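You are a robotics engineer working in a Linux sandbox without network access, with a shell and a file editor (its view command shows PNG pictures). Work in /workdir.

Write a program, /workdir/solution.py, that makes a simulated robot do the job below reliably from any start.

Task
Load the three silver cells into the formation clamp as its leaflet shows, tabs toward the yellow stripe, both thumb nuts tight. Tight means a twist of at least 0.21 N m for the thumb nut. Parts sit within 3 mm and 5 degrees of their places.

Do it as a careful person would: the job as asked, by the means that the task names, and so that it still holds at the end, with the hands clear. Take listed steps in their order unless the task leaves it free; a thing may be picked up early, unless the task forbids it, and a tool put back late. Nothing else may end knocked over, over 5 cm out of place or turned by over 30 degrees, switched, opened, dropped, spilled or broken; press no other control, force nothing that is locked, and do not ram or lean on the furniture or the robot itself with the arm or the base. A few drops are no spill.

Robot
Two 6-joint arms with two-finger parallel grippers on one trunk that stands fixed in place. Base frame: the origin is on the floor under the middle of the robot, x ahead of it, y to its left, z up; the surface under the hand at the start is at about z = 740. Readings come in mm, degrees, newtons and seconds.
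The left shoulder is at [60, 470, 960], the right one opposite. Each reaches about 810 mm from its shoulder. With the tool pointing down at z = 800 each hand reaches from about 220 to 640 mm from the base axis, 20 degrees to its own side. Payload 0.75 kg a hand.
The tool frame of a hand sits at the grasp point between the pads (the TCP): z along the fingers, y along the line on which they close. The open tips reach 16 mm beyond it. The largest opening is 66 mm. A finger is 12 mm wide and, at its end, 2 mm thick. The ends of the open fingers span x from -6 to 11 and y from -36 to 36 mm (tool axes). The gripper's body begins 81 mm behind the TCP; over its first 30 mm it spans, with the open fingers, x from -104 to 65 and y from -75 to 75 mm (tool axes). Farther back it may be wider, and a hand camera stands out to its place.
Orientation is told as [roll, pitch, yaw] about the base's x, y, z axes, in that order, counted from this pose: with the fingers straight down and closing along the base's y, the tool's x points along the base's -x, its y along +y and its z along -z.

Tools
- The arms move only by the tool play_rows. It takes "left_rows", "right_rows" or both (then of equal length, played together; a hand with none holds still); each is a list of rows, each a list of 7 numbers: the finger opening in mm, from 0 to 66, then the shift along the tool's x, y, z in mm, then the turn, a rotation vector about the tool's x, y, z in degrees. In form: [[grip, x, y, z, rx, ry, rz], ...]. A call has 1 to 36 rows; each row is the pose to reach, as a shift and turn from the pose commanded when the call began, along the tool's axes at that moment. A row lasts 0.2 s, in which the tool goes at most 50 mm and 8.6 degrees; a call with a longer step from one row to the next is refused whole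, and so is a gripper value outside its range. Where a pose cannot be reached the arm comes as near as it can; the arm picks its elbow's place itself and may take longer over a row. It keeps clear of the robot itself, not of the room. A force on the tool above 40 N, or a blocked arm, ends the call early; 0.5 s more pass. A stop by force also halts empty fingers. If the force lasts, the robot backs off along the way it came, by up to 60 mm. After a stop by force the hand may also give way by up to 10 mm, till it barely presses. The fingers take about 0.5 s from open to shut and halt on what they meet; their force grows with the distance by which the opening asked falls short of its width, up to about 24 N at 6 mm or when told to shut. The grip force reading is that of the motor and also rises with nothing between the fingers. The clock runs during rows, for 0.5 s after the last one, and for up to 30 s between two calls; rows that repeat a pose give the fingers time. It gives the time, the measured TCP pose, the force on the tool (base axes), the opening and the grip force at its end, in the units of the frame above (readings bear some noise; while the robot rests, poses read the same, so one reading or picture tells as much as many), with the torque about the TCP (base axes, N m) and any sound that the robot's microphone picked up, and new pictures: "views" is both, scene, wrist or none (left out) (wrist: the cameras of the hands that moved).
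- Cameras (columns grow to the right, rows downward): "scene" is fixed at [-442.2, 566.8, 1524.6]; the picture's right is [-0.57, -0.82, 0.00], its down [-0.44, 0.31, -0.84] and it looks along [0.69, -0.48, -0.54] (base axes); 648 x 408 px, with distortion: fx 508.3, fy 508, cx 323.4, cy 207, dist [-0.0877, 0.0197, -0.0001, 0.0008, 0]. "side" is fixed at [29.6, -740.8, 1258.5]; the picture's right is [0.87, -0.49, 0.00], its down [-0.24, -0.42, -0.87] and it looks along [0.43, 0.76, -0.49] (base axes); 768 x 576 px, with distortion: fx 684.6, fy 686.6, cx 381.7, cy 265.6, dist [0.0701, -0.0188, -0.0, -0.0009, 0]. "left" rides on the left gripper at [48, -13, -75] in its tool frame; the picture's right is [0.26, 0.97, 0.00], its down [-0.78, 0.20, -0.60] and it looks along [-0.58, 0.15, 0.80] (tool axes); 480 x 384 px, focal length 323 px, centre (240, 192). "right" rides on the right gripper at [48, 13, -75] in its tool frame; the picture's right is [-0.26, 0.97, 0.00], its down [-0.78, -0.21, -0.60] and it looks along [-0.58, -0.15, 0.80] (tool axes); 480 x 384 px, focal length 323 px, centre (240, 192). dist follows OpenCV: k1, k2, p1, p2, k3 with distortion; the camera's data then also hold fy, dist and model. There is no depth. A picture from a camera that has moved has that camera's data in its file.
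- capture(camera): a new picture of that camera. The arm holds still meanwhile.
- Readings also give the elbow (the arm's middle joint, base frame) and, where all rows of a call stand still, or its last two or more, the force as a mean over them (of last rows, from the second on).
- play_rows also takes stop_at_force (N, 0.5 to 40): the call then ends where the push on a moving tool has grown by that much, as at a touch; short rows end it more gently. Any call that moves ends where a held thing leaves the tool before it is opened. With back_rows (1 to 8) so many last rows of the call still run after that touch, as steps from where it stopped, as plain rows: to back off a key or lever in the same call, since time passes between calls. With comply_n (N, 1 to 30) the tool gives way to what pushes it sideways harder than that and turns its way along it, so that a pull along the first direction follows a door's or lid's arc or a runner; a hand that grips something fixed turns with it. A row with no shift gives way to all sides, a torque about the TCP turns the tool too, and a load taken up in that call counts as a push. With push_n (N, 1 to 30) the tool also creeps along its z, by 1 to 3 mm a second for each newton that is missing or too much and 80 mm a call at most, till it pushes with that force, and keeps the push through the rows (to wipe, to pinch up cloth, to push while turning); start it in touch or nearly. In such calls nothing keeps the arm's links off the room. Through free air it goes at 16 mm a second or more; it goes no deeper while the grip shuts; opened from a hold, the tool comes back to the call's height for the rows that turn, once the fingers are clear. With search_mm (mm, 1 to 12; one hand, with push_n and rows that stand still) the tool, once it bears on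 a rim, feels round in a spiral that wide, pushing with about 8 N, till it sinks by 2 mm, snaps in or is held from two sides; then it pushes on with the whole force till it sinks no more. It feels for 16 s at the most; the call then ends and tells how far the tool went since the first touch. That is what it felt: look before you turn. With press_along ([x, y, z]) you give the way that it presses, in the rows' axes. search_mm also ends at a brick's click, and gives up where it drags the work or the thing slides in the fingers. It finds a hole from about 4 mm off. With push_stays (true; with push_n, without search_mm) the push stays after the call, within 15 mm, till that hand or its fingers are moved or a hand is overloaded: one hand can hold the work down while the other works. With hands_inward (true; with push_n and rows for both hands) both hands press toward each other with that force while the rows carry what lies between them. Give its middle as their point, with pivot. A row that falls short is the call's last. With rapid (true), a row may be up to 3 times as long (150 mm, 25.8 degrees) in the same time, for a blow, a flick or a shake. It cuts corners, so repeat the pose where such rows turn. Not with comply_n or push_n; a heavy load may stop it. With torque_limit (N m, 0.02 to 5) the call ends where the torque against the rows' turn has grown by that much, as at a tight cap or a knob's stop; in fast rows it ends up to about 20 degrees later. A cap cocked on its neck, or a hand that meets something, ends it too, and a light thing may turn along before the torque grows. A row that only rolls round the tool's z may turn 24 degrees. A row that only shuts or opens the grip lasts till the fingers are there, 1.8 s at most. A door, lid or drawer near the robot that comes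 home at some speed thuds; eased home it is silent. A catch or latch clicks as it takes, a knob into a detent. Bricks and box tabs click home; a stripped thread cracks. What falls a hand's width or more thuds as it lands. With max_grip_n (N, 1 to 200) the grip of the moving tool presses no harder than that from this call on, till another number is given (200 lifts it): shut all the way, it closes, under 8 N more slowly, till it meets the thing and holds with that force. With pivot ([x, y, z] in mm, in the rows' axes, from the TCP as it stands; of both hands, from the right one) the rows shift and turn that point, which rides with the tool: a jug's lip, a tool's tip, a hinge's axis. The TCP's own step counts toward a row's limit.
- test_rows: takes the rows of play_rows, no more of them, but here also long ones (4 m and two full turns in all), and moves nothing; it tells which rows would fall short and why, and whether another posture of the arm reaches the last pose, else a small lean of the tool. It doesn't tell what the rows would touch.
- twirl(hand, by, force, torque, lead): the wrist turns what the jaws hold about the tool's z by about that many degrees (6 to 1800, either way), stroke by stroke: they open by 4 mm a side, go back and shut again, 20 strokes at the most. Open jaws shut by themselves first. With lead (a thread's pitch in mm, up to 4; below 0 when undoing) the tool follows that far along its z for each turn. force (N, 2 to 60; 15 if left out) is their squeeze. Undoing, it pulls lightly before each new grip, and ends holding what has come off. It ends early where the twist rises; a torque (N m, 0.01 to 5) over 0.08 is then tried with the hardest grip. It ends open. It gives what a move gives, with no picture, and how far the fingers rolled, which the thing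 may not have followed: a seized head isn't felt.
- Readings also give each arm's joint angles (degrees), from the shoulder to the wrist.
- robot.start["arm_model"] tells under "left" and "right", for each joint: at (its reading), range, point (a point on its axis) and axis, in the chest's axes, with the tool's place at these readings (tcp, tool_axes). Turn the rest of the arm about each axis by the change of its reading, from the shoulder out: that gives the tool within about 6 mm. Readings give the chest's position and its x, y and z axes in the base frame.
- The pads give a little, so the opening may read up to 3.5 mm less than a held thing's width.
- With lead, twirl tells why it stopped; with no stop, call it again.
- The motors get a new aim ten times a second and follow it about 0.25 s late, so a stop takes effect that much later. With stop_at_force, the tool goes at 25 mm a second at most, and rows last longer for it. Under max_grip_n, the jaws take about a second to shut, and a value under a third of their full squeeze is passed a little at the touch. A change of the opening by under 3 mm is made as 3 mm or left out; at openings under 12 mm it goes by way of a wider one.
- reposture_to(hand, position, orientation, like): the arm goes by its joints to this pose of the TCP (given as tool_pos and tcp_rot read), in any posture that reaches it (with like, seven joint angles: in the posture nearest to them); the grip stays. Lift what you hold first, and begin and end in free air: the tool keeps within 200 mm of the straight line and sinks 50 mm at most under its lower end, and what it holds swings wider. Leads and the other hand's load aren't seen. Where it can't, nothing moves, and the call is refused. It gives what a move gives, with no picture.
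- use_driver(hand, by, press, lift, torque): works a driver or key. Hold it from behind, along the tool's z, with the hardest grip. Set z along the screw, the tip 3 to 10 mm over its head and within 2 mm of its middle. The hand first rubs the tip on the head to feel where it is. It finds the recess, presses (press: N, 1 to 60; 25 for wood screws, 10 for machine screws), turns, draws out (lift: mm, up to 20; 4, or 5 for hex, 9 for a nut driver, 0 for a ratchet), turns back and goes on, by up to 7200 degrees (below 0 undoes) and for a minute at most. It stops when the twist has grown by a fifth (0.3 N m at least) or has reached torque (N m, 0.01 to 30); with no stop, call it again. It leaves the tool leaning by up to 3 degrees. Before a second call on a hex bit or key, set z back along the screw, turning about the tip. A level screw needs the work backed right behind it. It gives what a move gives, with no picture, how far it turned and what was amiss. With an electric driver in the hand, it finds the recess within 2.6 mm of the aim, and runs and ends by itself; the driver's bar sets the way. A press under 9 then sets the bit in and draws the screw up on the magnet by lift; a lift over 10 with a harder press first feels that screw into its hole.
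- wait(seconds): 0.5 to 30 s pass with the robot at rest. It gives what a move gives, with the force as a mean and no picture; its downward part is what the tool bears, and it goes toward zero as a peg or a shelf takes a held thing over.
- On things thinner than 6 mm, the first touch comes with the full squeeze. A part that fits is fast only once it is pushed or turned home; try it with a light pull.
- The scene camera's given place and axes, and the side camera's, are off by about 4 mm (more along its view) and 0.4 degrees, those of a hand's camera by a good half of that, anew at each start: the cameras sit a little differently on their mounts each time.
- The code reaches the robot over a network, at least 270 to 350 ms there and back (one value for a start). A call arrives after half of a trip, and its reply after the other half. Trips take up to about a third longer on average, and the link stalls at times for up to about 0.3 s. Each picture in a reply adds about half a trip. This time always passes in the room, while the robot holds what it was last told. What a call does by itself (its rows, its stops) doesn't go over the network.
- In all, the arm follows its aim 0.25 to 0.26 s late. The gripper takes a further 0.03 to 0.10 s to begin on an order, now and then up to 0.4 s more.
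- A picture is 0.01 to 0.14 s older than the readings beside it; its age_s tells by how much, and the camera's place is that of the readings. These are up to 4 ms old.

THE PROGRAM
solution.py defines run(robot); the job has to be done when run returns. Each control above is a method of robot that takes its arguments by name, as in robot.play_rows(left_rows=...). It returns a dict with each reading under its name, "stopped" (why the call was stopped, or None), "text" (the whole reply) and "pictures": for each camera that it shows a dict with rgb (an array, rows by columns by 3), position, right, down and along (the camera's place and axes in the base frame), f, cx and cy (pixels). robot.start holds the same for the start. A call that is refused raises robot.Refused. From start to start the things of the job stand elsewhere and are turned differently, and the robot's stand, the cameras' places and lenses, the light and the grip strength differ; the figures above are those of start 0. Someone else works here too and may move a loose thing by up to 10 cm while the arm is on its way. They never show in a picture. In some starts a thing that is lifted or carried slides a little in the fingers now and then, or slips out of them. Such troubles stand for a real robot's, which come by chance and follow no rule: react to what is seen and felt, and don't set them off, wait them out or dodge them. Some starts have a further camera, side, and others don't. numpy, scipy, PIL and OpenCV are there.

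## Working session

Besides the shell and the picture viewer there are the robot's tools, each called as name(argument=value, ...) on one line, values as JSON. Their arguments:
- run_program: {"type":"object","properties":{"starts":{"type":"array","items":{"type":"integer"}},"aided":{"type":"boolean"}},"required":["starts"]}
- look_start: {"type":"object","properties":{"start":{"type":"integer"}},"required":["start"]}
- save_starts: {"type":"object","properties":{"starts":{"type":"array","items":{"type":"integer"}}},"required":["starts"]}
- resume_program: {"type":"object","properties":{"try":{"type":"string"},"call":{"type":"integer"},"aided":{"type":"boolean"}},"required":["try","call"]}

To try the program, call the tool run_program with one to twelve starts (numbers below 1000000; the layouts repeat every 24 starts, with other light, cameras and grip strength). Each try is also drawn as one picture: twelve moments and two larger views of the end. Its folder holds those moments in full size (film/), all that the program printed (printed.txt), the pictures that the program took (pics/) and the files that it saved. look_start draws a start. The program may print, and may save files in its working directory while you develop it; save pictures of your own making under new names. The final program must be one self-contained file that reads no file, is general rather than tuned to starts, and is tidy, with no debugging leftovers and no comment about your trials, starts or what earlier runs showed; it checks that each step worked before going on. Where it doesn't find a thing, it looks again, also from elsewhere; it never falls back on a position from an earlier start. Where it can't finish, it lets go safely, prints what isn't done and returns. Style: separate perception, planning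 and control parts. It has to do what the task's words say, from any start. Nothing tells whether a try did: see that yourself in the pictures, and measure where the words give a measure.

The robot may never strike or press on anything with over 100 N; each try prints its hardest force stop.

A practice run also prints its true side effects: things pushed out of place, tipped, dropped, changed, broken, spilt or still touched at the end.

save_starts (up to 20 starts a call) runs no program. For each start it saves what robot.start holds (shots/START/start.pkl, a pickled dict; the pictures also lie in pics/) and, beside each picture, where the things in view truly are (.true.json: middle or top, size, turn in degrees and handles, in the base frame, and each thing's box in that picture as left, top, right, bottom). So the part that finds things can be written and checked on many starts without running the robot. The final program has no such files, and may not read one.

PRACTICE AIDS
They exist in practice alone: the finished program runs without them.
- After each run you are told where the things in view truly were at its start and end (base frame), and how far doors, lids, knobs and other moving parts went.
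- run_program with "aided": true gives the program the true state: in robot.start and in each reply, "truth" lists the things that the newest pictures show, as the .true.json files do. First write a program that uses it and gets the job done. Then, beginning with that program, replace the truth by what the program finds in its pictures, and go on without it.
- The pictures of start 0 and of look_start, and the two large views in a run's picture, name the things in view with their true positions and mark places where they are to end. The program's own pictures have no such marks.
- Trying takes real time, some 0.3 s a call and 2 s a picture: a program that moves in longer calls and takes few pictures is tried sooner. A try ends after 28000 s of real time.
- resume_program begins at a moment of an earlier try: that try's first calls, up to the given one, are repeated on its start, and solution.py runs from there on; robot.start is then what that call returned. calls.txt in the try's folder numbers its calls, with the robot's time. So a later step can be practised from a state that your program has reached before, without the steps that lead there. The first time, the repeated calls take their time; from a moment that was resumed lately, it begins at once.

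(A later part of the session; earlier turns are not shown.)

```bash
cd /workdir; cat $(ls -d runs/* | tail -1)/exp.txt
```

```text
slack 13: (-0.2 0.9 -12.6 0.1) (-0.2 -1.7 -2.9 0.3) (0.7 1.4 2.7 0.2) (-0.3 -0.6 0.1 -0.1) (-0.4 -0.6 2.3 -0.0) (1.2 1.2 5.8 0.0) (1.5 0.0 0.1 -0.1) (-0.3 -1.1 -5.8 -0.1) (-1.2 -0.1 0.3 -0.1) (-0.5 0.6 6.0 -0.0) (2.1 1.0 0.2 -0.3) (-0.4 -1.1 -3.9 -0.2) (-1.1 -0.5 -0.9 0.1) (0.1 0.6 1.0 0.1) 
   down: (1.3 0.9 -1.9 -0.1) (-2.2 -1.6 0.0 0.0) (-0.6 1.5 3.3 0.3) (-0.1 -0.4 -3.7 0.0) 
slack 10: (-2.4 -2.8 -15.7 0.1) (-1.0 -0.2 7.5 0.3) (3.2 0.4 5.9 -0.1) (0.0 -1.3 -2.4 0.1) (-2.1 -0.4 1.0 0.3) (0.8 1.8 8.2 0.2) (1.7 0.2 0.1 -0.0) (1.1 -0.2 -0.1 -0.3) (-1.0 -1.0 -1.3 -0.2) (0.6 1.0 1.4 -0.1) (-2.9 -1.0 -9.5 0.2) (-1.4 -0.8 -2.9 0.2) (0.8 -0.4 -0.6 0.1) (0.5 1.1 1.1 0.0) 
   down: (0.3 -2.2 1.5 -0.0) (-0.0 0.9 2.1 -0.1) (-0.0 0.9 1.2 -0.1) (0.6 0.7 1.4 -0.1) 
slack 17: (-2.8 -0.9 -2.1 0.2) (0.6 0.3 0.1 0.1) (0.6 0.2 0.9 0.1) (-1.4 -1.9 -1.0 0.1) (0.7 -0.1 4.0 0.1) (-0.0 -0.4 -0.2 -0.1) 
   down: (-0.5 1.0 0.2 -0.0) (-0.8 -0.1 -3.2 -0.1) (1.4 -0.8 -0.5 -0.2) (0.3 -0.4 -3.4 -0.2) 
slack 11: (1.2 2.1 -4.9 0.1) (0.5 -0.4 0.4 0.1) (-1.1 -1.4 0.1 0.2) (-0.3 0.4 -0.6 -0.2) (0.4 -0.4 5.2 -0.1) (0.2 1.0 3.7 0.0) (0.4 1.1 0.5 0.2) (-0.7 -1.3 -2.9 0.3) (-0.0 -0.1 1.2 -0.0) 
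   down: (0.3 1.0 -1.6 -0.2) (0.4 -1.8 -0.9 -0.3) (0.8 0.9 -2.0 0.0) (-1.1 -0.3 0.4 0.3) 
slack 12: (1.0 -0.8 -11.1 -0.5) (-2.0 -1.3 -6.3 -0.2) (0.7 1.4 3.7 0.2) (0.2 -0.6 2.9 0.1) (-0.8 -0.7 -3.4 -0.2) (-0.7 -0.0 4.8 -0.2) (0.2 0.5 4.6 -0.0) (-0.6 -0.4 4.4 0.3) (0.1 -0.4 0.9 0.3) (-0.3 0.4 0.9 0.1) (0.4 1.4 1.2 -0.0) (0.9 -0.3 0.5 -0.4) (-1.5 -1.7 -3.8 -0.3) (1.2 1.0 2.5 0.1) 
   down: (-0.4 -0.4 2.5 0.1) (1.1 1.3 4.4 -0.0) (-0.2 -0.4 -3.2 -0.3) (-0.4 -1.3 1.2 -0.2) 
slack 15: (1.8 0.8 -1.6 -0.4) (-0.8 0.7 -2.2 -0.3) (0.3 -0.3 -0.5 0.1) (-1.9 -0.7 0.3 0.3) (1.7 1.2 3.8 0.2) (1.5 -0.1 2.2 -0.3) (1.2 0.2 2.7 -0.2) (-1.1 0.8 -1.1 -0.1) (-1.3 -0.1 -2.1 -0.1) (-0.5 -1.8 0.4 0.3) (-0.5 0.3 -0.6 0.3) (-0.6 0.1 -0.2 0.3) (-0.0 0.4 -0.3 -0.0) 
   down: (-0.1 -1.9 -0.9 -0.3) (-0.8 -1.2 -1.3 -0.3) (0.4 0.2 -0.2 -0.3) (1.8 1.6 -0.2 0.5) 
slack 26: (2.8 2.1 3.2 -0.4) (0.0 -0.6 -5.0 0.1) (-0.1 -0.7 -0.3 0.1) (-0.3 -0.7 -0.1 0.1) (-1.4 -1.0 0.4 0.2) (1.6 1.3 1.9 0.1) (0.6 0.7 1.7 0.0) (-0.0 0.4 1.7 -0.0) (-1.9 0.5 1.3 -0.0) (-1.4 0.6 -0.4 0.1) (0.8 0.9 -0.9 0.1) (-0.2 -1.4 -1.5 0.1) (-0.5 -0.8 -0.4 -0.3) (-0.3 0.0 0.3 -0.2) 
   down: (2.0 2.3 2.5 -0.3) (-1.3 -0.5 -1.2 0.4) (-1.1 -0.9 -3.4 0.4) (1.9 0.1 -0.6 0.0) 
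slack 22: (0.9 1.0 -1.7 -0.1) (-1.4 -0.2 -3.5 -0.2) (-1.4 -1.1 -2.0 0.0) (1.8 -0.6 3.8 0.1) (1.8 1.0 3.0 0.0) (-0.7 0.2 1.4 0.1) (-2.1 -2.2 -2.9 0.2) (1.3 0.6 -3.7 0.2) (-0.1 -0.5 -2.6 -0.0) (-0.9 -1.3 -1.5 -0.1) (0.7 1.4 0.7 -0.3) (-0.4 0.5 -0.1 0.2) (-0.0 -2.3 0.0 0.1) (0.9 1.1 1.7 -0.2) 
   down: (0.3 -0.2 -0.7 -0.1) (2.0 -1.6 -0.0 0.0) (-0.7 -0.6 1.2 -0.0) (-0.0 0.1 -2.9 -0.1) 
slack 20: (0.7 1.8 -1.2 -0.1) (0.8 -0.8 -2.1 -0.0) (-0.3 -1.2 -6.6 -0.5) (-1.1 -2.0 -2.2 -0.4) (1.4 1.0 6.1 0.1) (-2.2 -1.7 -1.3 0.2) (1.1 0.3 -4.5 -0.0) (-2.3 -2.4 -3.0 0.2) (1.0 0.7 5.7 0.2) (0.8 0.3 0.8 0.1) (0.0 -0.3 -1.7 0.0) (0.8 0.2 2.7 -0.2) (0.4 1.2 -1.3 -0.3) (-1.3 -0.5 -1.4 -0.2) 
   down: (0.9 0.4 1.4 -0.2) (-0.2 -0.1 -2.2 -0.1) (-0.2 -0.1 0.3 -0.1) (-2.9 -2.0 -4.3 0.3) 
slack 26: (-1.1 -0.1 -4.7 -0.1) (0.7 0.4 -1.2 -0.1) (-0.3 -0.5 0.2 -0.1) (-0.7 -1.2 3.3 -0.0) (-0.6 1.4 -0.5 0.2) (1.0 0.2 -1.7 0.2) (-0.2 0.4 1.7 0.3) (0.5 0.6 0.9 -0.1) (-1.0 -2.0 0.6 -0.1) (2.2 1.3 4.0 -0.3) (-1.0 -0.7 -2.7 -0.3) (-2.4 -0.6 1.5 0.2) (1.9 2.0 5.7 0.3) (0.5 0.3 1.8 0.3) 
   down: (-1.6 -1.3 -0.8 -0.0) (-1.1 -0.7 -2.1 -0.1) (0.3 0.7 -1.9 -0.3) (1.1 -0.6 0.3 -0.0) 
slack 26: (-0.2 -0.5 -2.2 -0.2) (1.0 -2.1 0.6 -0.2) (0.1 -0.1 2.0 -0.2) (-0.1 0.4 -0.1 0.1) 
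   down: (-0.2 -1.1 -3.2 0.2) (-0.5 0.6 -1.8 0.1) (1.6 0.7 0.2 -0.1) (0.3 0.5 1.8 0.0) 
slack 20: (-0.5 -1.2 -1.3 0.1) (-1.4 -0.6 -6.1 -0.1) (-1.2 -1.1 -2.0 -0.0) (1.0 0.1 4.4 0.0) (0.9 1.2 -0.6 0.0) (-0.1 -1.6 -4.2 0.0) (0.7 -0.8 0.2 0.0) (0.2 -0.0 3.2 0.0) (-0.6 0.4 -0.7 -0.1) (-0.7 -0.4 -2.0 -0.1) (1.5 -0.2 -2.2 -0.1) (-1.1 -2.1 -0.7 -0.0) (0.5 0.8 -1.2 -0.3) (-2.0 -1.4 0.6 0.1) 
   down: (0.8 1.4 1.8 -0.0) (-0.3 -0.7 -1.4 0.0) (0.1 -0.4 -1.7 0.1) (0.4 -0.0 2.0 0.2) 
slack 169: (2.1 1.0 0.6 -0.1) (-2.9 -1.7 -1.2 -0.2) (-1.7 -1.5 -1.3 -0.0) (1.5 0.9 1.7 0.1) (-0.8 -0.3 -1.3 -0.0) (-1.5 0.6 1.7 -0.1) (1.5 1.1 0.4 0.1) (-0.4 -0.6 -1.4 0.2) (-0.8 -1.4 0.3 0.2) (0.5 1.6 1.0 -0.4) (2.2 1.8 1.4 -0.2) (-1.5 -2.2 -1.7 -0.1) (0.2 1.0 -0.6 -0.1) (0.3 0.3 0.9 0.3) 
   down: (-1.5 -1.7 -1.4 0.3) (-0.0 -0.1 -2.1 -0.1) (-0.0 -0.0 -0.0 -0.1) (0.1 1.2 -0.6 -0.3) 
slack 168: (0.0 0.1 -1.3 0.2) 
   down: (-1.2 -0.8 -1.7 0.2) (-0.4 -0.9 -3.2 -0.3) (1.0 0.7 -0.7 -0.3) (-0.0 1.0 -1.7 -0.3) 
slack 171: (-0.2 -0.1 0.0 -0.1) 
   down: (-0.9 -0.5 -0.9 -0.1) (0.4 0.6 -1.1 -0.1) (0.8 1.2 -1.0 -0.2) (-1.2 0.0 -1.0 -0.2) 
slack 169: (1.9 0.1 -1.1 0.1) (-0.6 -1.6 -3.5 0.0) (-0.5 -1.7 2.0 0.0) (1.1 0.2 -0.9 -0.0) (-1.3 -1.7 -2.8 -0.1) (-0.3 0.6 0.4 -0.2) (-0.5 1.1 0.6 -0.1) (0.5 -0.0 1.1 0.3) (0.1 0.6 -2.4 -0.0) (-1.0 -1.7 -1.3 0.1) (0.4 0.1 1.1 -0.0) (-0.7 0.0 -0.9 -0.1) (1.9 1.0 2.8 0.1) (0.6 -0.5 0.5 0.1) 
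   down: (-0.3 1.3 -1.5 -0.5) (-0.4 0.5 -1.7 0.2) (-0.1 0.7 0.5 0.3) (0.5 -0.2 -0.1 0.2) 
slack 172: (2.2 1.3 -0.2 -0.2) (-1.9 -0.9 -1.6 -0.1) (-0.6 -0.8 -0.6 0.1) (1.4 1.1 0.9 0.1) (-0.6 -0.5 1.0 0.1) (-0.8 -1.6 0.9 0.0) (1.1 0.2 1.4 -0.0) (1.6 0.1 0.0 -0.0) (-1.2 -1.7 -2.5 -0.1) (0.7 1.1 2.0 -0.2) (-0.3 0.1 -1.4 -0.2) (-1.8 -1.7 -0.9 -0.1) (2.2 1.5 2.7 0.3) (-1.8 -0.8 -0.8 0.2) 
   down: (-0.4 1.2 -0.5 -0.1) (-0.1 0.7 -0.9 -0.1) (-0.6 -1.3 -2.3 -0.0) (0.9 0.1 -0.1 -0.0) 
slack 172: (0.3 0.6 -1.9 -0.0) (-0.2 -0.7 1.3 0.1) (-0.8 -1.0 1.4 0.0) (-0.4 1.0 -1.9 0.0) (-0.0 0.5 -2.1 0.1) (0.3 0.0 -2.1 -0.0) (0.4 -0.7 -1.4 -0.2) (-0.3 -0.3 -0.5 -0.3) (1.1 1.3 2.5 -0.0) (-0.6 -0.9 -0.4 0.5) (0.3 -0.5 -1.3 0.5) (0.1 0.9 -1.4 -0.2) (-1.0 -1.0 0.8 -0.3) (1.5 -0.1 2.7 -0.1) 
   down: (-2.0 -0.2 -1.8 0.2) (0.2 0.3 -0.7 0.2) (1.5 0.5 0.3 -0.1) (-1.8 0.1 -1.3 -0.3) 
```

```bash
cd /workdir && ls -la . src dev runs && wc -l src/*.py dev/*.py
```

```text
.:
total 80
drwxr-xr-x  8 agent agent  4096 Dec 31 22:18 .
drwxr-xr-x 22 root  root   4096 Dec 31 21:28 ..
drwxr-xr-x  2 agent agent  4096 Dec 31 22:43 dev
-rw-r--r--  1 agent agent  1348 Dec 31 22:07 dump.py
drwxr-xr-x  2 agent agent  4096 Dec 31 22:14 pics
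drwxr-xr-x  8 agent agent  4096 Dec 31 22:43 runs
drwxr-xr-x 26 agent agent  4096 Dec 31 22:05 shots
-rw-r--r--  1 agent agent 41993 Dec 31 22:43 solution.py
drwxr-xr-x  2 agent agent  4096 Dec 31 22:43 src
drwxr-xr-x  3 agent agent  4096 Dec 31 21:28 start0

dev:
total 152
drwxr-xr-x 2 agent agent  4096 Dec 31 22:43 .
drwxr-xr-x 8 agent agent  4096 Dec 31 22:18 ..
-rw-r--r-- 1 agent agent 56506 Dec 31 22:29 D.pkl
-rw-r--r-- 1 agent agent  4979 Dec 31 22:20 cams11.pkl
-rw-r--r-- 1 agent agent   745 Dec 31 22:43 devlog.py
-rw-r--r-- 1 agent agent  1361 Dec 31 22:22 exp1.py
-rw-r--r-- 1 agent agent  1182 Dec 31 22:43 exp2.py
-rw-r--r-- 1 agent agent  1482 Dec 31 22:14 geo.py
-rw-r--r-- 1 agent agent  1371 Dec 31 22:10 kin0.py
-rw-r--r-- 1 agent agent  1657 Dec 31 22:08 lib0.py
-rw-r--r-- 1 agent agent  1418 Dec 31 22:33 mont.py
-rw-r--r-- 1 agent agent   966 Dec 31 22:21 shapes0.py
-rw-r--r-- 1 agent agent  2841 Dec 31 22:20 t1.py
-rw-r--r-- 1 agent agent  2602 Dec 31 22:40 t10.py
-rw-r--r-- 1 agent agent   977 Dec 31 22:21 t2.py
-rw-r--r-- 1 agent agent   843 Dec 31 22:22 t3.py
-rw-r--r-- 1 agent agent   772 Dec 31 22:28 t4.py
-rw-r--r-- 1 agent agent  1904 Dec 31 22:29 t5.py
-rw-r--r-- 1 agent agent  1813 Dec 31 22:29 t6.py
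-rw-r--r-- 1 agent agent  3208 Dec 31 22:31 t7.py
-rw-r--r-- 1 agent agent  1644 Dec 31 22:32 t7b.py
-rw-r--r-- 1 agent agent   933 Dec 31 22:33 t8.py
-rw-r--r-- 1 agent agent   796 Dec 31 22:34 t9.py
-rw-r--r-- 1 agent agent   743 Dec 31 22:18 trk0.py

runs:
total 32
drwxr-xr-x 8 agent agent 4096 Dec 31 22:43 .
drwxr-xr-x 8 agent agent 4096 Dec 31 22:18 ..
drwxr-xr-x 4 agent agent 4096 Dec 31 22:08 003_start0
drwxr-xr-x 4 agent agent 4096 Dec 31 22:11 004_start11
drwxr-xr-x 4 agent agent 4096 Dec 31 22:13 005_start11
drwxr-xr-x 4 agent agent 4096 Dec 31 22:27 006_start11
drwxr-xr-x 4 agent agent 4096 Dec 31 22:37 007_start11
drwxr-xr-x 4 agent agent 4096 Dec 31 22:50 008_start11

src:
total 56
drwxr-xr-x 2 agent agent  4096 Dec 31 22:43 .
drwxr-xr-x 8 agent agent  4096 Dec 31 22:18 ..
-rw-r--r-- 1 agent agent  2915 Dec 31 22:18 a_geometry.py
-rw-r--r-- 1 agent agent 10106 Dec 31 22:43 b_models.py
-rw-r--r-- 1 agent agent 12861 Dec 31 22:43 c_vision.py
-rw-r--r-- 1 agent agent  3381 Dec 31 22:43 d_calibration.py
-rw-r--r-- 1 agent agent  3693 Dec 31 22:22 e_kinematics.py
-rw-r--r-- 1 agent agent  7110 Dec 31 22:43 h_arm.py
  107 src/a_geometry.py
  206 src/b_models.py
  267 src/c_vision.py
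   74 src/d_calibration.py
   71 src/e_kinematics.py
  148 src/h_arm.py
   16 dev/devlog.py
   20 dev/exp1.py
   18 dev/exp2.py
   28 dev/geo.py
   25 dev/kin0.py
   31 dev/lib0.py
   24 dev/mont.py
   10 dev/shapes0.py
   43 dev/t1.py
   31 dev/t10.py
   16 dev/t2.py
   11 dev/t3.py
   13 dev/t4.py
   32 dev/t5.py
   28 dev/t6.py
   50 dev/t7.py
   29 dev/t7b.py
   14 dev/t8.py
   11 dev/t9.py
   13 dev/trk0.py
 1336 total
```

```bash
cd /workdir && cat src/a_geometry.py src/b_models.py
```

```text
import itertools
from dataclasses import dataclass, field

import cv2
import numpy as np
from scipy.spatial.transform import Rotation

# ======================================================================
# Geometry (millimetres; poses are 4 x 4 matrices)
# ======================================================================

UP = np.array([0.0, 0.0, 1.0])
FINGERS_DOWN = np.diag([-1.0, 1.0, -1.0])


def pose(position=(0, 0, 0), axes=None):
    out = np.eye(4)
    out[:3, 3] = position
    if axes is not None:
        out[:3, :3] = axes
    return out


def inverse(frame):
    return pose(-frame[:3, :3].T @ frame[:3, 3], frame[:3, :3].T)


def apply(frame, points):
    return np.asarray(points, float) @ frame[:3, :3].T + frame[:3, 3]


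def unit(vector):
    vector = np.asarray(vector, float)
    return vector / (np.linalg.norm(vector, axis=-1, keepdims=True) + 1e-12)


def rotation(vector):
    """Rotation matrix of a rotation vector in radians."""
    return cv2.Rodrigues(np.asarray(vector, float))[0]


def rotation_vector(matrix):
    return Rotation.from_matrix(matrix).as_rotvec()


def turn(axis, degrees):
    return rotation(unit(axis) * np.radians(degrees))


def orthonormal(matrix):
    left, _, right = np.linalg.svd(matrix)
    return left @ right


def swing(source, target):
    """Smallest rotation that takes one direction to another."""
    axis = np.cross(source, target)
    return rotation(unit(axis) * np.arctan2(np.linalg.norm(axis), np.dot(source, target)))


def angle_between(first, second):
    return np.degrees(np.arccos(np.clip(np.dot(unit(first), unit(second)), -1, 1)))


def flat_pose(x, y, z, yaw=0.0):
    return pose((x, y, z), turn(UP, yaw))


def yaw_of(frame):
    return np.degrees(np.arctan2(frame[1, 0] - frame[0, 1], frame[0, 0] + frame[1, 1]))


def tilt_of(frame):
    return angle_between(frame[:3, 2], UP)


def raised(frame, height):
    return pose((0, 0, height)) @ frame


def nudged(frame, step):
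    """The frame shifted by step[:3] and turned about its origin by step[3:], in outer axes."""
    return pose(frame[:3, 3] + step[:3], rotation(step[3:]) @ frame[:3, :3])


def difference(frame, reference):
    """The step for which nudged(reference, step) is the frame."""
    return np.r_[frame[:3, 3] - reference[:3, 3],
                 rotation_vector(frame[:3, :3] @ reference[:3, :3].T)]


def gap(frame, reference):
    """Distance in mm and angle in degrees between two frames."""
    step = difference(frame, reference)
    return np.linalg.norm(step[:3]), np.degrees(np.linalg.norm(step[3:]))


def skew(v):
    return np.array([[0, -v[2], v[1]], [v[2], 0, -v[0]], [-v[1], v[0], 0.0]])


def information(shift, degrees):
    """Inverse covariance of a pose from its spreads along and about the three axes."""
    spread = np.r_[np.broadcast_to(shift, 3), np.radians(np.broadcast_to(degrees, 3))]
    return np.diag(1 / spread ** 2)


# ======================================================================
# Shapes of the kit. A part's frame is the one it has in the clamp: x away
# from the stripe, y along the posts' line, the origin under its middle.
# ======================================================================


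def rectangle(x0, x1, y0, y1):
    return np.array([(x0, y0), (x1, y0), (x1, y1), (x0, y1)], float)


def circle(x, y, radius, corners=32):
    angles = np.arange(corners) * 2 * np.pi / corners
    return np.c_[x + radius * np.cos(angles), y + radius * np.sin(angles)]


def rounded(corners, radius):
    """A right-angled outline with its corners rounded."""
    corners, out = np.array(corners, float), []
    for before, here, after in zip(np.roll(corners, 1, 0), corners, np.roll(corners, -1, 0)):
        back, ahead = unit(before - here), unit(after - here)
        out += [here + radius * (back * (1 - np.sin(a)) + ahead * (1 - np.cos(a)))
                for a in np.linspace(0, np.pi / 2, 4)]
    return np.array(out)


def along_outline(outline, spacing):
    """Evenly spaced points of a closed outline, with the normals to their right."""
    steps = np.roll(outline, -1, 0) - outline
    ends = np.cumsum(np.linalg.norm(steps, axis=1))
    count = max(12, int(ends[-1] / spacing))
    marks = (np.arange(count) + 0.5) * ends[-1] / count
    side = np.searchsorted(ends, marks)
    heading = unit(steps[side])
    points = np.roll(outline, -1, 0)[side] - heading * (ends[side] - marks)[:, None]
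    return points, np.c_[heading[:, 1], -heading[:, 0]]


class Prism:
    """An anticlockwise outline, with holes, between two heights.

    edges says what the camera can follow: "silhouette", "top" (the upper rim alone),
    "flanks" (the two sides of a cylinder), "round" (silhouette and flanks) or "none".
    """

    def __init__(self, outline, low, high, paint=None, edges="silhouette", holes=(), spacing=2.5):
        self.outline, self.holes = np.array(outline, float), list(holes)
        self.low, self.high, self.paint, self.edges = low, high, paint, edges
        rings = [along_outline(self.outline, spacing)]
        rings += [along_outline(hole[::-1], 1.5) for hole in self.holes]
        self.rim, self.normals = (np.vstack(column) for column in zip(*rings))
        self.corner = self.outline.min(0) - 2
        size = np.ptp(self.outline, axis=0) + 4
        self.grain = max(0.25, size.max() / 700)
        self.plan = np.zeros((size / self.grain).astype(int)[::-1] + 1, np.uint8)
        for ring, value in [(self.outline, 1)] + [(hole, 0) for hole in self.holes]:
            cells = np.round((ring - self.corner) / self.grain * 16).astype(np.int32)
            cv2.fillPoly(self.plan, [cells], value, shift=4)
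        self.depth = (cv2.distanceTransform(self.plan, cv2.DIST_L2, 5)
                      - cv2.distanceTransform(1 - self.plan, cv2.DIST_L2, 5)) * self.grain

    def depth_at(self, points):
        """How far inside the outline the points lie in plan; below zero outside it."""
        cells = (points[..., :2] - self.corner) / self.grain
        inside = np.clip(cells, 0, np.array(self.plan.shape[::-1]) - 1)
        index = np.round(inside).astype(int)
        return (self.depth[index[..., 1], index[..., 0]]
                - np.linalg.norm(cells - inside, axis=-1) * self.grain)

    def distance(self, points):
        """Distance of points from the solid; below zero inside it."""
        beside = -self.depth_at(points)
        beyond = np.maximum(self.low - points[..., 2], points[..., 2] - self.high)
        return (np.hypot(np.maximum(beside, 0), np.maximum(beyond, 0))
                + np.minimum(np.maximum(beside, beyond), 0))

    def hides(self, eye, points, margin):
        """Which points the solid, widened by the margin, hides from the eye."""
        rays = points - eye
        rays[np.abs(rays) < 1e-6] = 1e-6
        lower = np.r_[self.outline.min(0) - max(margin, 0), self.low + 0.2]
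        upper = np.r_[self.outline.max(0) + max(margin, 0), self.high - 0.2]
        first, second = (lower - eye) / rays, (upper - eye) / rays
        enter = np.maximum(np.minimum(first, second).max(1), 0)
        leave = np.minimum(np.maximum(first, second).min(1), 1)
        hit = enter < leave
        if hit.any():
            stations = enter[hit, None] + (leave - enter)[hit, None] * np.linspace(0, 1, 7)
            hit[hit] = (self.depth_at(eye + stations[..., None] * rays[hit, None]) > -margin).any(1)
        return hit

    def visible_edges(self, eye):
        """Points, tangents and outward directions of the edges that show from the eye."""
        pieces = [np.zeros((3, 0, 3))]
        if self.edges in ("silhouette", "top", "round"):
            near, far = self.high, self.low
            if eye[2] < (self.low + self.high) / 2:
                near, far = far, near
            facing = ((eye[:2] - self.rim) * self.normals).sum(1) > 0
            facing &= self.edges != "top"
            outward = np.c_[self.normals, np.zeros(len(self.rim))]
            pieces.append([np.c_[self.rim, np.where(facing, far, near)],
                           np.cross(UP, outward), outward])
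        if self.edges in ("flanks", "round"):
            middle = self.outline.mean(0)
            radius = np.linalg.norm(self.outline[0] - middle)
            toward = eye[:2] - middle
            spread = np.arccos(min(1.0, radius / (np.linalg.norm(toward) + 1e-9)))
            heights = np.arange(self.low + 1, self.high - 0.5, 2.0)
            for side in (-spread, spread) if spread > 0.6 else ():
                angle = np.arctan2(toward[1], toward[0]) + side
                outward = np.tile([np.cos(angle), np.sin(angle), 0], (len(heights), 1))
                pieces.append([np.c_[middle + radius * outward[:, :2], heights],
                               np.tile(UP, (len(heights), 1)), outward])
        return np.concatenate(pieces, axis=1)


# The clamp's frame has its origin between the posts, level with the top of the kit board.
TABLE_LEVEL = -8.0
BASE_TOP = 14.0
POST_TOP = 104.0
POSTS_Y = (-70.0, 70.0)
WAIST_Y = -12.0

BOARD = Prism(rectangle(-190, 150, -320, 320), TABLE_LEVEL, 0, "board", spacing=6)
BASE = Prism(rectangle(-62, 34, -95, 95), 0, BASE_TOP, "steel", "top")
STRIPE = Prism(rectangle(-61, -52, -90, 90), BASE_TOP, BASE_TOP + 0.01, "yellow", "top")
POSTS = [Prism(circle(0, y, radius), low, high, None, "flanks")
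         for y in POSTS_Y for radius, low, high in ((3.5, BASE_TOP, 90), (4, 90, POST_TOP - 1))]
RESTS = [Prism(rectangle(x - 20, x + 20, y - 3, y + 3), 0, 8, None, "none")
         for x in (-120, -12, 96) for y in (-213, -137)]

BORES = [circle(0, y, 4.5) for y in POSTS_Y]
TRAY_OUTLINE = rounded([
    (-16, -86), (16, -86), (16, -57), (26, -57), (26, -27), (16.5, -27), (16.5, 3), (26, 3),
    (26, 57), (16, 57), (16, 86), (-16, 86), (-16, 57), (-50, 57), (-50, 3), (-16.5, 3),
    (-16.5, -27), (-26, -27), (-26, -57), (-16, -57)], 3)
FENCES = [(-13, 13, -53, -50), (-37, 13, 50, 53), (-22, -19, -47, -31), (19, 22, -47, -31),
          (19, 22, 25, 46), (-39, -26, 7, 10), (-47, -44, 28, 35)]
CELL_OUTLINE = rounded([(-18, -49), (18, -49), (18, 49), (-43, 49), (-43, 11), (-18, 11)], 1.5)

SHAPES = {
    "clamp": [BOARD, BASE, STRIPE] + POSTS + RESTS,
    "carrier": [Prism(TRAY_OUTLINE, 0, 8, "orange", holes=BORES)]
    + [Prism(rectangle(*fence), 8, 11, None, "none") for fence in FENCES],
    "cell": [Prism(CELL_OUTLINE, 1.8, 2.8, "steel", spacing=2)]
    + [Prism(rectangle(-56, -43, y - 3.5, y + 3.5), 1.7, 2.3, None, "none") for y in (20, 41.5)],
    "plate": [Prism(TRAY_OUTLINE, 0, 8, "blue", holes=BORES)],
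    "spring": [Prism(circle(0, 0, 8.6), 1, 24, "yellow", "round", spacing=1.2)],
    "bar": [Prism(rectangle(-12, 12, -86, 86), 0, 8, "black", holes=BORES)],
    "nut": [Prism(circle(0, 0, 15), 5, 14, "yellow", "round", spacing=1.2),
            Prism(circle(0, 0, 8), 0, 5, "yellow", "round", spacing=1.5)],
}


@dataclass(frozen=True)
class Kind:
    """How many there are of a part, its height, and the width and force at which it is held."""
    count: int
    height: float
    width: float
    squeeze: float
    round: bool = False


KINDS = {
    "carrier": Kind(3, 8, 33, 200),
    "cell": Kind(3, 4, 36, 12),
    "plate": Kind(1, 8, 33, 200),
    "spring": Kind(2, 25, 17.5, 200, round=True),
    "bar": Kind(1, 8, 24, 200),
    "nut": Kind(2, 14, 30, 200, round=True),
}

# The hand, in tool axes. Across a finger, y is counted outward from its pad.
FULL_OPENING = 66.0
PINCH = np.array([3.5, 0.0, 16.1])
FINGER_SECTIONS = np.array([  # z, x from, x to, y from, y to
    (-81, -20.0, 20.0, 4.0, 29.0), (-58, -27.4, 27.0, 7.1, 29.0), (-46, -23.2, 27.0, 6.0, 25.0),
    (-36, -19.7, 18.3, 5.0, 25.5), (-20, -14.1, 15.6, 3.4, 18.3), (16.1, -1.4, 8.4, 0.0, 2.3)])
FINGER_EDGES = np.array([[(-19.4, 4.9, -35), (-1.4, 0, 16.1)], [(-1.4, 0, 16.1), (8.4, 0, 16.1)],
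                         [(8.4, 2.3, 16.1), (11.6, 9.3, 0)]])
HAND_BOXES = np.array([  # lower and upper corners
    [(-22, -75, -110), (22, 75, -80)], [(20, -25, -97), (65, 25, -72)],
    [(-104, -24, -140), (-54, 24, -92)], [(-60, -24, -140), (0, 24, -110)],
    [(-30, -35, -230), (30, 35, -105)]], float)


def surface_points(solids, spacing=4.0):
    """Points spread over the solids' faces."""
    out = []
    for solid in solids:
        low, high = solid.outline.min(0), solid.outline.max(0)
        grid = np.mgrid[low[0]:high[0]:spacing, low[1]:high[1]:spacing].reshape(2, -1).T
        grid = np.vstack([grid[solid.depth_at(grid) > 1], solid.outline.mean(0)])
        out += [np.c_[grid, np.full(len(grid), z)] for z in (solid.low, solid.high)]
        for z in np.linspace(solid.low, solid.high, 2 + int((solid.high - solid.low) / spacing)):
            out.append(np.c_[solid.rim, np.full(len(solid.rim), z)])
    return np.vstack(out)


def finger_corners(opening, side):
    """The four corners of each section of one finger."""
    return np.array([[(x, side * (opening / 2 + y), z) for x in (x0, x1) for y in (y0, y1)]
                     for z, x0, x1, y0, y1 in FINGER_SECTIONS])
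```

```bash
cd /workdir && cat src/c_vision.py src/d_calibration.py
```

```text
# ======================================================================
# Perception: pictures, edges and pose fits
# ======================================================================


EDGE_TRUST = {None: 0.5, "steel": 0.5}


def ramp(values, zero, one):
    return np.clip((values - zero) / (one - zero), 0, 1)


def sample(image, places, border=cv2.BORDER_REPLICATE):
    places = places.astype(np.float32)
    return cv2.remap(image, places[..., 0], places[..., 1], cv2.INTER_LINEAR, borderMode=border)


class View:
    """One picture of a hand camera, with its colours told relative to the kit board's."""

    def __init__(self, picture, camera, board_colour, covered):
        self.rgb = picture["rgb"].astype(np.float32)
        self.focal = picture["f"]
        self.centre = np.array([picture["cx"], picture["cy"]]) - 0.5
        self.camera, self.covered, self.leeway = camera, covered, 1.3
        logs = np.log(cv2.GaussianBlur(self.rgb, (0, 0), 0.7) + 6) - np.log(board_colour + 6)
        self.red, self.blue = logs[..., 0] - logs[..., 1], logs[..., 2] - logs[..., 1]
        self.light = logs.max(2)
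        self.paints = {}

    def paint(self, name):
        """For each pixel, how well it agrees with a paint, from 0 to 1."""
        if name not in self.paints:
            self.paints[name] = self.match_paint(name).astype(np.float32)
        return self.paints[name]

    def match_paint(self, name):
        red, blue, light = self.red, self.blue, self.light
        lit = ramp(light, -2.0, -1.5)
        if name == "orange":
            return ramp(red, 0.08, 0.36) * ramp(blue + 1.6 * red, -0.25, 0.0)
        if name == "blue":
            return ramp(blue - red, 0.85, 1.15) * lit
        if name == "yellow":
            return ramp(blue, -0.15, -0.6) * ramp(blue + 1.6 * red, 0.0, -0.25)
        if name == "black":
            return np.clip(0.3 - light, 0, 2.5) / 0.9 * ramp(np.hypot(red, blue), 0.5, 0.3)
        warmth = cv2.GaussianBlur(red - blue, (0, 0), 0.8)
        if name == "steel":
            return np.clip(0.05 - warmth, 0, 0.2) / 0.09 * ramp(warmth, -0.45, -0.3) * lit
        return ramp(warmth, -0.55, -0.15) * ramp(warmth, 0.5, 0.25) * lit

    def project(self, points):
        local = apply(inverse(self.camera), points)
        return local[..., :2] / np.maximum(local[..., 2:], 1.0) * self.focal + self.centre

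    def rays(self, pixels):
        slopes = (pixels - self.centre) / self.focal
        return np.concatenate([slopes, np.ones_like(slopes[..., :1])], -1) @ self.camera[:3, :3].T

    def on_plane(self, pixels, height):
        rays, eye = self.rays(pixels), self.camera[:3, 3]
        return eye + rays * (height - eye[2]) / np.minimum(rays[..., 2:], -0.05)

    def shows(self, pixels, border=3):
        """Which pixels lie in the picture and clear of the fingers."""
        size = np.array(self.covered.shape[::-1])
        index = np.clip(np.round(pixels), 0, size - 1).astype(int)
        inside = ((pixels >= border) & (pixels <= size - 1 - border)).all(-1)
        return inside & ~self.covered[index[..., 1], index[..., 0]]


@dataclass(eq=False)
class Thing:
    """A rigid thing, where it is believed to be, and how firmly (None: for certain)."""
    kind: str
    pose: np.ndarray
    firmness: np.ndarray = None
    placed: bool = False
    expected: int = 0
    matched: int = 0

    @property
    def solids(self):
        return SHAPES[self.kind]

    @property
    def agreement(self):
        return self.matched / max(self.expected, 1)


def hidden(points, eye, things, owner=None):
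    """Which points the things hide from the eye; the owner is the thing they lie on."""
    out = np.zeros(len(points), bool)
    for thing in things:
        into = inverse(thing.pose)
        local, local_eye = apply(into, points), apply(into, eye)
        for solid in thing.solids:
            out |= solid.hides(local_eye, local, -0.7 if thing is owner else 0.7)
    return out


def edge_offsets(view, pixels, normals, paint, reach):
    """Where, along each normal, the paint ends (px); NaN where it doesn't within reach."""
    steps = np.arange(-reach - 4, reach + 4.1, 0.5)
    across = np.c_[-normals[:, 1], normals[:, 0]]
    lines = pixels[:, None] + steps[:, None] * normals[:, None]
    strips = [lines + side * across[:, None] for side in (-1, 0, 1)]
    colours = np.mean([sample(view.rgb, strip) for strip in strips], 0)
    change = np.zeros(lines.shape[:2])
    change[:, 1:-1] = np.linalg.norm(colours[:, 2:] - colours[:, :-2], axis=2)
    if paint:
        match = np.mean([sample(view.paint(paint), strip) for strip in strips], 0)
        total = np.cumsum(match, 1)
        drop = (total[:, 7:-9] - total[:, 2:-14] - total[:, 13:-3] + total[:, 8:-8]) / 5
    else:
        drop = change[:, 8:-8] / 30
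    clear = view.shows(lines, 0)
    clear = clear[:, 8:-8] & clear[:, 3:-13] & clear[:, 13:-3]
    merit = np.minimum(drop, 1) * clear * np.exp(-0.5 * (steps[8:-8] / reach) ** 2)
    best, rows = merit.argmax(1), np.arange(len(pixels))
    found = (drop[rows, best] > 0.35) & clear[rows, best]
    near = np.arange(-3, 4)
    window = change[rows[:, None], best[:, None] + 8 + near]
    peak = best + 8 + near[(window * np.exp(-0.5 * (near / 3.0) ** 2)).argmax(1)]
    around = change[rows[:, None], peak[:, None] + np.arange(-2, 3)]
    weights = np.maximum(around - 0.5 * around.max(1, keepdims=True), 1e-6)
    offsets = steps[peak] + 0.5 * (weights @ np.arange(-2, 3)) / weights.sum(1)
    return np.where(found, offsets, np.nan)


def match_edges(view, thing, scenery, reach):
    """The thing's visible edge points, their normals in the picture and where each was found."""
    eye, rows = view.camera[:3, 3], []
    for solid in thing.solids:
        if solid.edges == "none":
            continue
        local, tangents, outward = solid.visible_edges(apply(inverse(thing.pose), eye))
        points = apply(thing.pose, local)
        pixels = view.project(points)
        keep = view.shows(pixels) & (apply(inverse(view.camera), points)[:, 2] > 20)
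        if keep.any():
            keep[keep] = ~hidden(points[keep], eye, scenery, thing)
        if not keep.any():
            continue
        local, pixels = local[keep], pixels[keep]
        heading = view.project(apply(thing.pose, local + tangents[keep])) - pixels
        normals = unit(np.c_[heading[:, 1], -heading[:, 0]])
        away = view.project(apply(thing.pose, local + outward[keep])) - pixels
        normals *= np.sign((normals * away).sum(1))[:, None]
        offsets = edge_offsets(view, pixels, normals, solid.paint, reach)
        weight = np.clip(np.linalg.norm(heading, axis=1), 0.2, 1.0) * EDGE_TRUST.get(solid.paint, 1)
        targets = (normals * pixels).sum(1) + offsets
        thing.expected += len(local)
        rows.append(np.c_[local, normals, targets, weight][np.isfinite(offsets)])
    return np.vstack(rows) if rows else np.zeros((0, 7))


def edge_equations(view, thing, matches):
    """Misfits in px, and their slopes against a nudge of the thing and of the camera."""
    points, normals = apply(thing.pose, matches[:, :3]), matches[:, 3:5]
    local = apply(inverse(view.camera), points)
    slopes = local[:, :2] / local[:, 2:]
    misfit = (normals * (slopes * view.focal + view.centre)).sum(1) - matches[:, 5]
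    pull = np.c_[normals, -(normals * slopes).sum(1)] * view.focal / local[:, 2:]
    pull = pull @ view.camera[:3, :3].T
    by_thing = np.c_[pull, np.cross(points - thing.pose[:3, 3], pull)]
    by_camera = -np.c_[pull, np.cross(points - view.camera[:3, 3], pull)]
    return misfit, by_thing, by_camera


def fit_poses(views, things, scenery, camera_firmness=None, reaches=(8, 4, 2.5)):
    """Moves the things, as far as their firmness allows, onto the edges in the views.

    With a camera_firmness, the camera of the only view moves too. Returns the covariance of
    the camera's pose followed by those of the things.
    """
    def frames():
        return [views[0].camera] + [thing.pose for thing in things]

    priors = frames()
    firmness = [camera_firmness] + [thing.firmness for thing in things]
    for reach in reaches:
        for thing in things:
            thing.expected = 0
        matches = [(view, n, match_edges(view, thing, scenery, reach))
                   for view in views for n, thing in enumerate(things, 1)]
        for tolerance in (reach, 0.6 * reach, 0.4 * reach):
            normal, gradient = np.zeros((6 * len(priors),) * 2), np.zeros(6 * len(priors))
            for n, (frame, firm) in enumerate(zip(frames(), firmness)):
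                block = slice(6 * n, 6 * n + 6)
                normal[block, block] = information(1e-4, 1e-4) if firm is None else firm
                gradient[block] = normal[block, block] @ difference(frame, priors[n])
            for thing in things:
                thing.matched = 0
            for view, n, match in matches:
                misfit, by_thing, by_camera = edge_equations(view, things[n - 1], match)
                weight = match[:, 6] / (1 + (misfit / tolerance) ** 2) ** 2
                slopes, index = np.c_[by_camera, by_thing], np.r_[0:6, 6 * n:6 * n + 6]
                normal[np.ix_(index, index)] += slopes.T @ (slopes * weight[:, None])
                gradient[index] += slopes.T @ (misfit * weight)
                things[n - 1].matched += int((np.abs(misfit) < view.leeway).sum())
            step = -np.linalg.solve(normal, gradient).reshape(-1, 6)
            if camera_firmness is not None:
                views[0].camera = nudged(views[0].camera, step[0])
            for thing, move in zip(things, step[1:]):
                if thing.firmness is not None:
                    thing.pose = nudged(thing.pose, move)
    covariance = np.linalg.inv(normal)
    return [covariance[n:n + 6, n:n + 6] for n in range(0, len(normal), 6)]


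def board_colour(picture):
    """The kit board's colour in a picture that shows much of it."""
    rgb = cv2.blur(picture["rgb"], (5, 5)).reshape(-1, 3).astype(float)
    logs = np.log(rgb + 6)
    tint = np.c_[logs[:, 0] - logs[:, 1], logs[:, 2] - logs[:, 1]]
    chosen = (np.abs(tint - (0.05, -0.1)).max(1) < 0.2) & (rgb[:, 1] > 70)
    for radius in (0.08, 0.05, 0.03, 0.03):
        if not chosen.any():
            return None
        middle = np.median(tint[chosen], 0)
        chosen = (np.linalg.norm(tint - middle, axis=1) < radius) & (rgb[:, 1] > 70)
    return np.median(rgb[chosen], 0) if chosen.mean() > 0.02 else None


def finger_cover(picture, mount, opening, margin=4):
    """The pixels that the fingers take up."""
    cover = np.zeros(picture["rgb"].shape[:2], np.uint8)
    for side in (-1, 1):
        local = apply(inverse(mount), finger_corners(opening, side)[1:])
        pixels = local[..., :2] / np.maximum(local[..., 2:], 2) * picture["f"]
        pixels += (picture["cx"], picture["cy"])
        for pair in zip(pixels, pixels[1:]):
            cv2.fillConvexPoly(cover, cv2.convexHull(np.vstack(pair).astype(np.int32)), 1)
    return cv2.dilate(cover, np.ones((2 * margin + 1,) * 2, np.uint8)) > 0


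def mount_from_fingers(shots, mount, colour):
    """The camera's place on the hand, from the fingers' outlines in (picture, opening) pairs."""
    views = [View(picture, mount, colour, np.zeros(picture["rgb"].shape[:2], bool))
             for picture, _ in shots]
    shift = np.zeros(3)
    for reach in (20, 14, 8, 4, 2.5):
        slopes, misfits = [], []
        for view, (_, opening), side in ((v, s, side) for v, s in zip(views, shots) for side in (-1, 1)):
            view.camera = pose(shift) @ mount
            inside = view.project(np.array([0, side * (opening / 2 + 4), -5]))
            for start, end in (FINGER_EDGES + (0, opening / 2, 0)) * (1, side, 1):
                points = start + np.linspace(0.12, 0.88, 14)[:, None] * (end - start)
                pixels = view.project(points)
                normal = unit((pixels[-1] - pixels[0])[::-1] * (1, -1))
                normals = np.tile(normal * np.sign(normal @ (pixels[0] - inside)), (14, 1))
                offsets = edge_offsets(view, pixels, normals, "black", reach)
                rows = np.c_[points, normals, (normals * pixels).sum(1) + offsets]
                misfit, _, by_camera = edge_equations(view, Thing("", np.eye(4)),
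                                                      rows[np.isfinite(offsets)])
                slopes.append(by_camera[:, :3])
                misfits.append(misfit)
        slopes, misfits, step = np.vstack(slopes), np.hstack(misfits), np.zeros(3)
        for tolerance in (reach, 0.5 * reach, 0.3 * reach):
            weighted = slopes.T / (1 + ((misfits + slopes @ step) / tolerance) ** 2) ** 2
            step = -np.linalg.solve(weighted @ slopes + np.eye(3), weighted @ misfits + shift)
        shift += step
    return pose(shift) @ mount


# ======================================================================
# Perception: where a hand truly is
# ======================================================================


def tool_reading(reply, side):
    spin = Rotation.from_euler("xyz", reply[side + "_tcp_rot"], degrees=True).as_matrix()
    return pose(reply[side + "_tool_pos"], spin @ FINGERS_DOWN)


def camera_reading(picture):
    axes = np.array([picture["right"], picture["down"], picture["along"]], float).T
    return pose(picture["position"], orthonormal(axes))


class Calibration:
    """Kalman filter for the difference between an arm's readings and what its camera sees.

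    The state holds six joint offsets, then nudges of the arm's stand, of the hand on the
    wrist, and a remainder that fades as the hand travels.
    """
    REMAINDER = np.r_[[0.6] * 3, np.radians([0.12] * 3)]
    FADING_LENGTH = 120.0

    def __init__(self, kinematics, mount):
        self.kinematics, self.mount = kinematics, mount
        self.state = np.zeros(24)
        self.covariance = np.diag(np.r_[
            np.radians([0.7, 0.7, 0.9, 2.5, 2, 3]), [7] * 3, np.radians([0.7] * 3),
            [1] * 3, np.radians([0.7] * 3), self.REMAINDER] ** 2)
        self.last = None

    def travel(self, reading):
        """Lets the remainder fade over the way since the last reading."""
        if self.last is not None:
            shift, degrees = gap(reading, self.last)
            keep = np.r_[np.ones(18), np.full(6, np.exp(-(shift + 2 * degrees) / self.FADING_LENGTH))]
            self.state *= keep
            self.covariance *= np.outer(keep, keep)
            self.covariance[18:, 18:] += np.diag((1 - keep[18:] ** 2) * self.REMAINDER ** 2)
        self.last = reading

    def true_tool(self, reading, state=None):
        offsets, stand, hand, remainder = (self.state if state is None else state).reshape(4, 6)
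        arm = self.kinematics
        joints = arm.joints(reading)
        tool = arm.tool(joints + np.degrees(offsets)) @ inverse(arm.tool(joints)) @ reading
        tool = nudged(pose(arm.shoulder), stand) @ pose(-arm.shoulder) @ tool
        return nudged(tool @ nudged(np.eye(4), hand), remainder)

    def reading_for(self, tool):
        """What the arm reads when its tool is truly at that pose."""
        reading = tool
        for _ in range(4):
            reading = reading @ inverse(self.true_tool(reading)) @ tool
        return reading

    def predict_camera(self, reading):
        """The camera's pose, that pose's covariance, and its slopes against the state."""
        camera = self.true_tool(reading) @ self.mount
        slopes = np.array([difference(self.true_tool(reading, self.state + step) @ self.mount, camera)
                           for step in 1e-5 * np.eye(24)]).T / 1e-5
        spread = slopes @ self.covariance @ slopes.T + np.linalg.inv(information(0.2, 0.04))
        return camera, spread, slopes

    def correct(self, prediction, camera, covariance):
        """Takes in the camera pose that a picture gave when fitted from that prediction."""
        expected, spread, slopes = prediction
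        gain = self.covariance @ slopes.T @ np.linalg.inv(spread)
        self.state += gain @ difference(camera, expected)
        self.covariance -= gain @ (spread - covariance) @ gain.T
        self.covariance = (self.covariance + self.covariance.T) / 2
```

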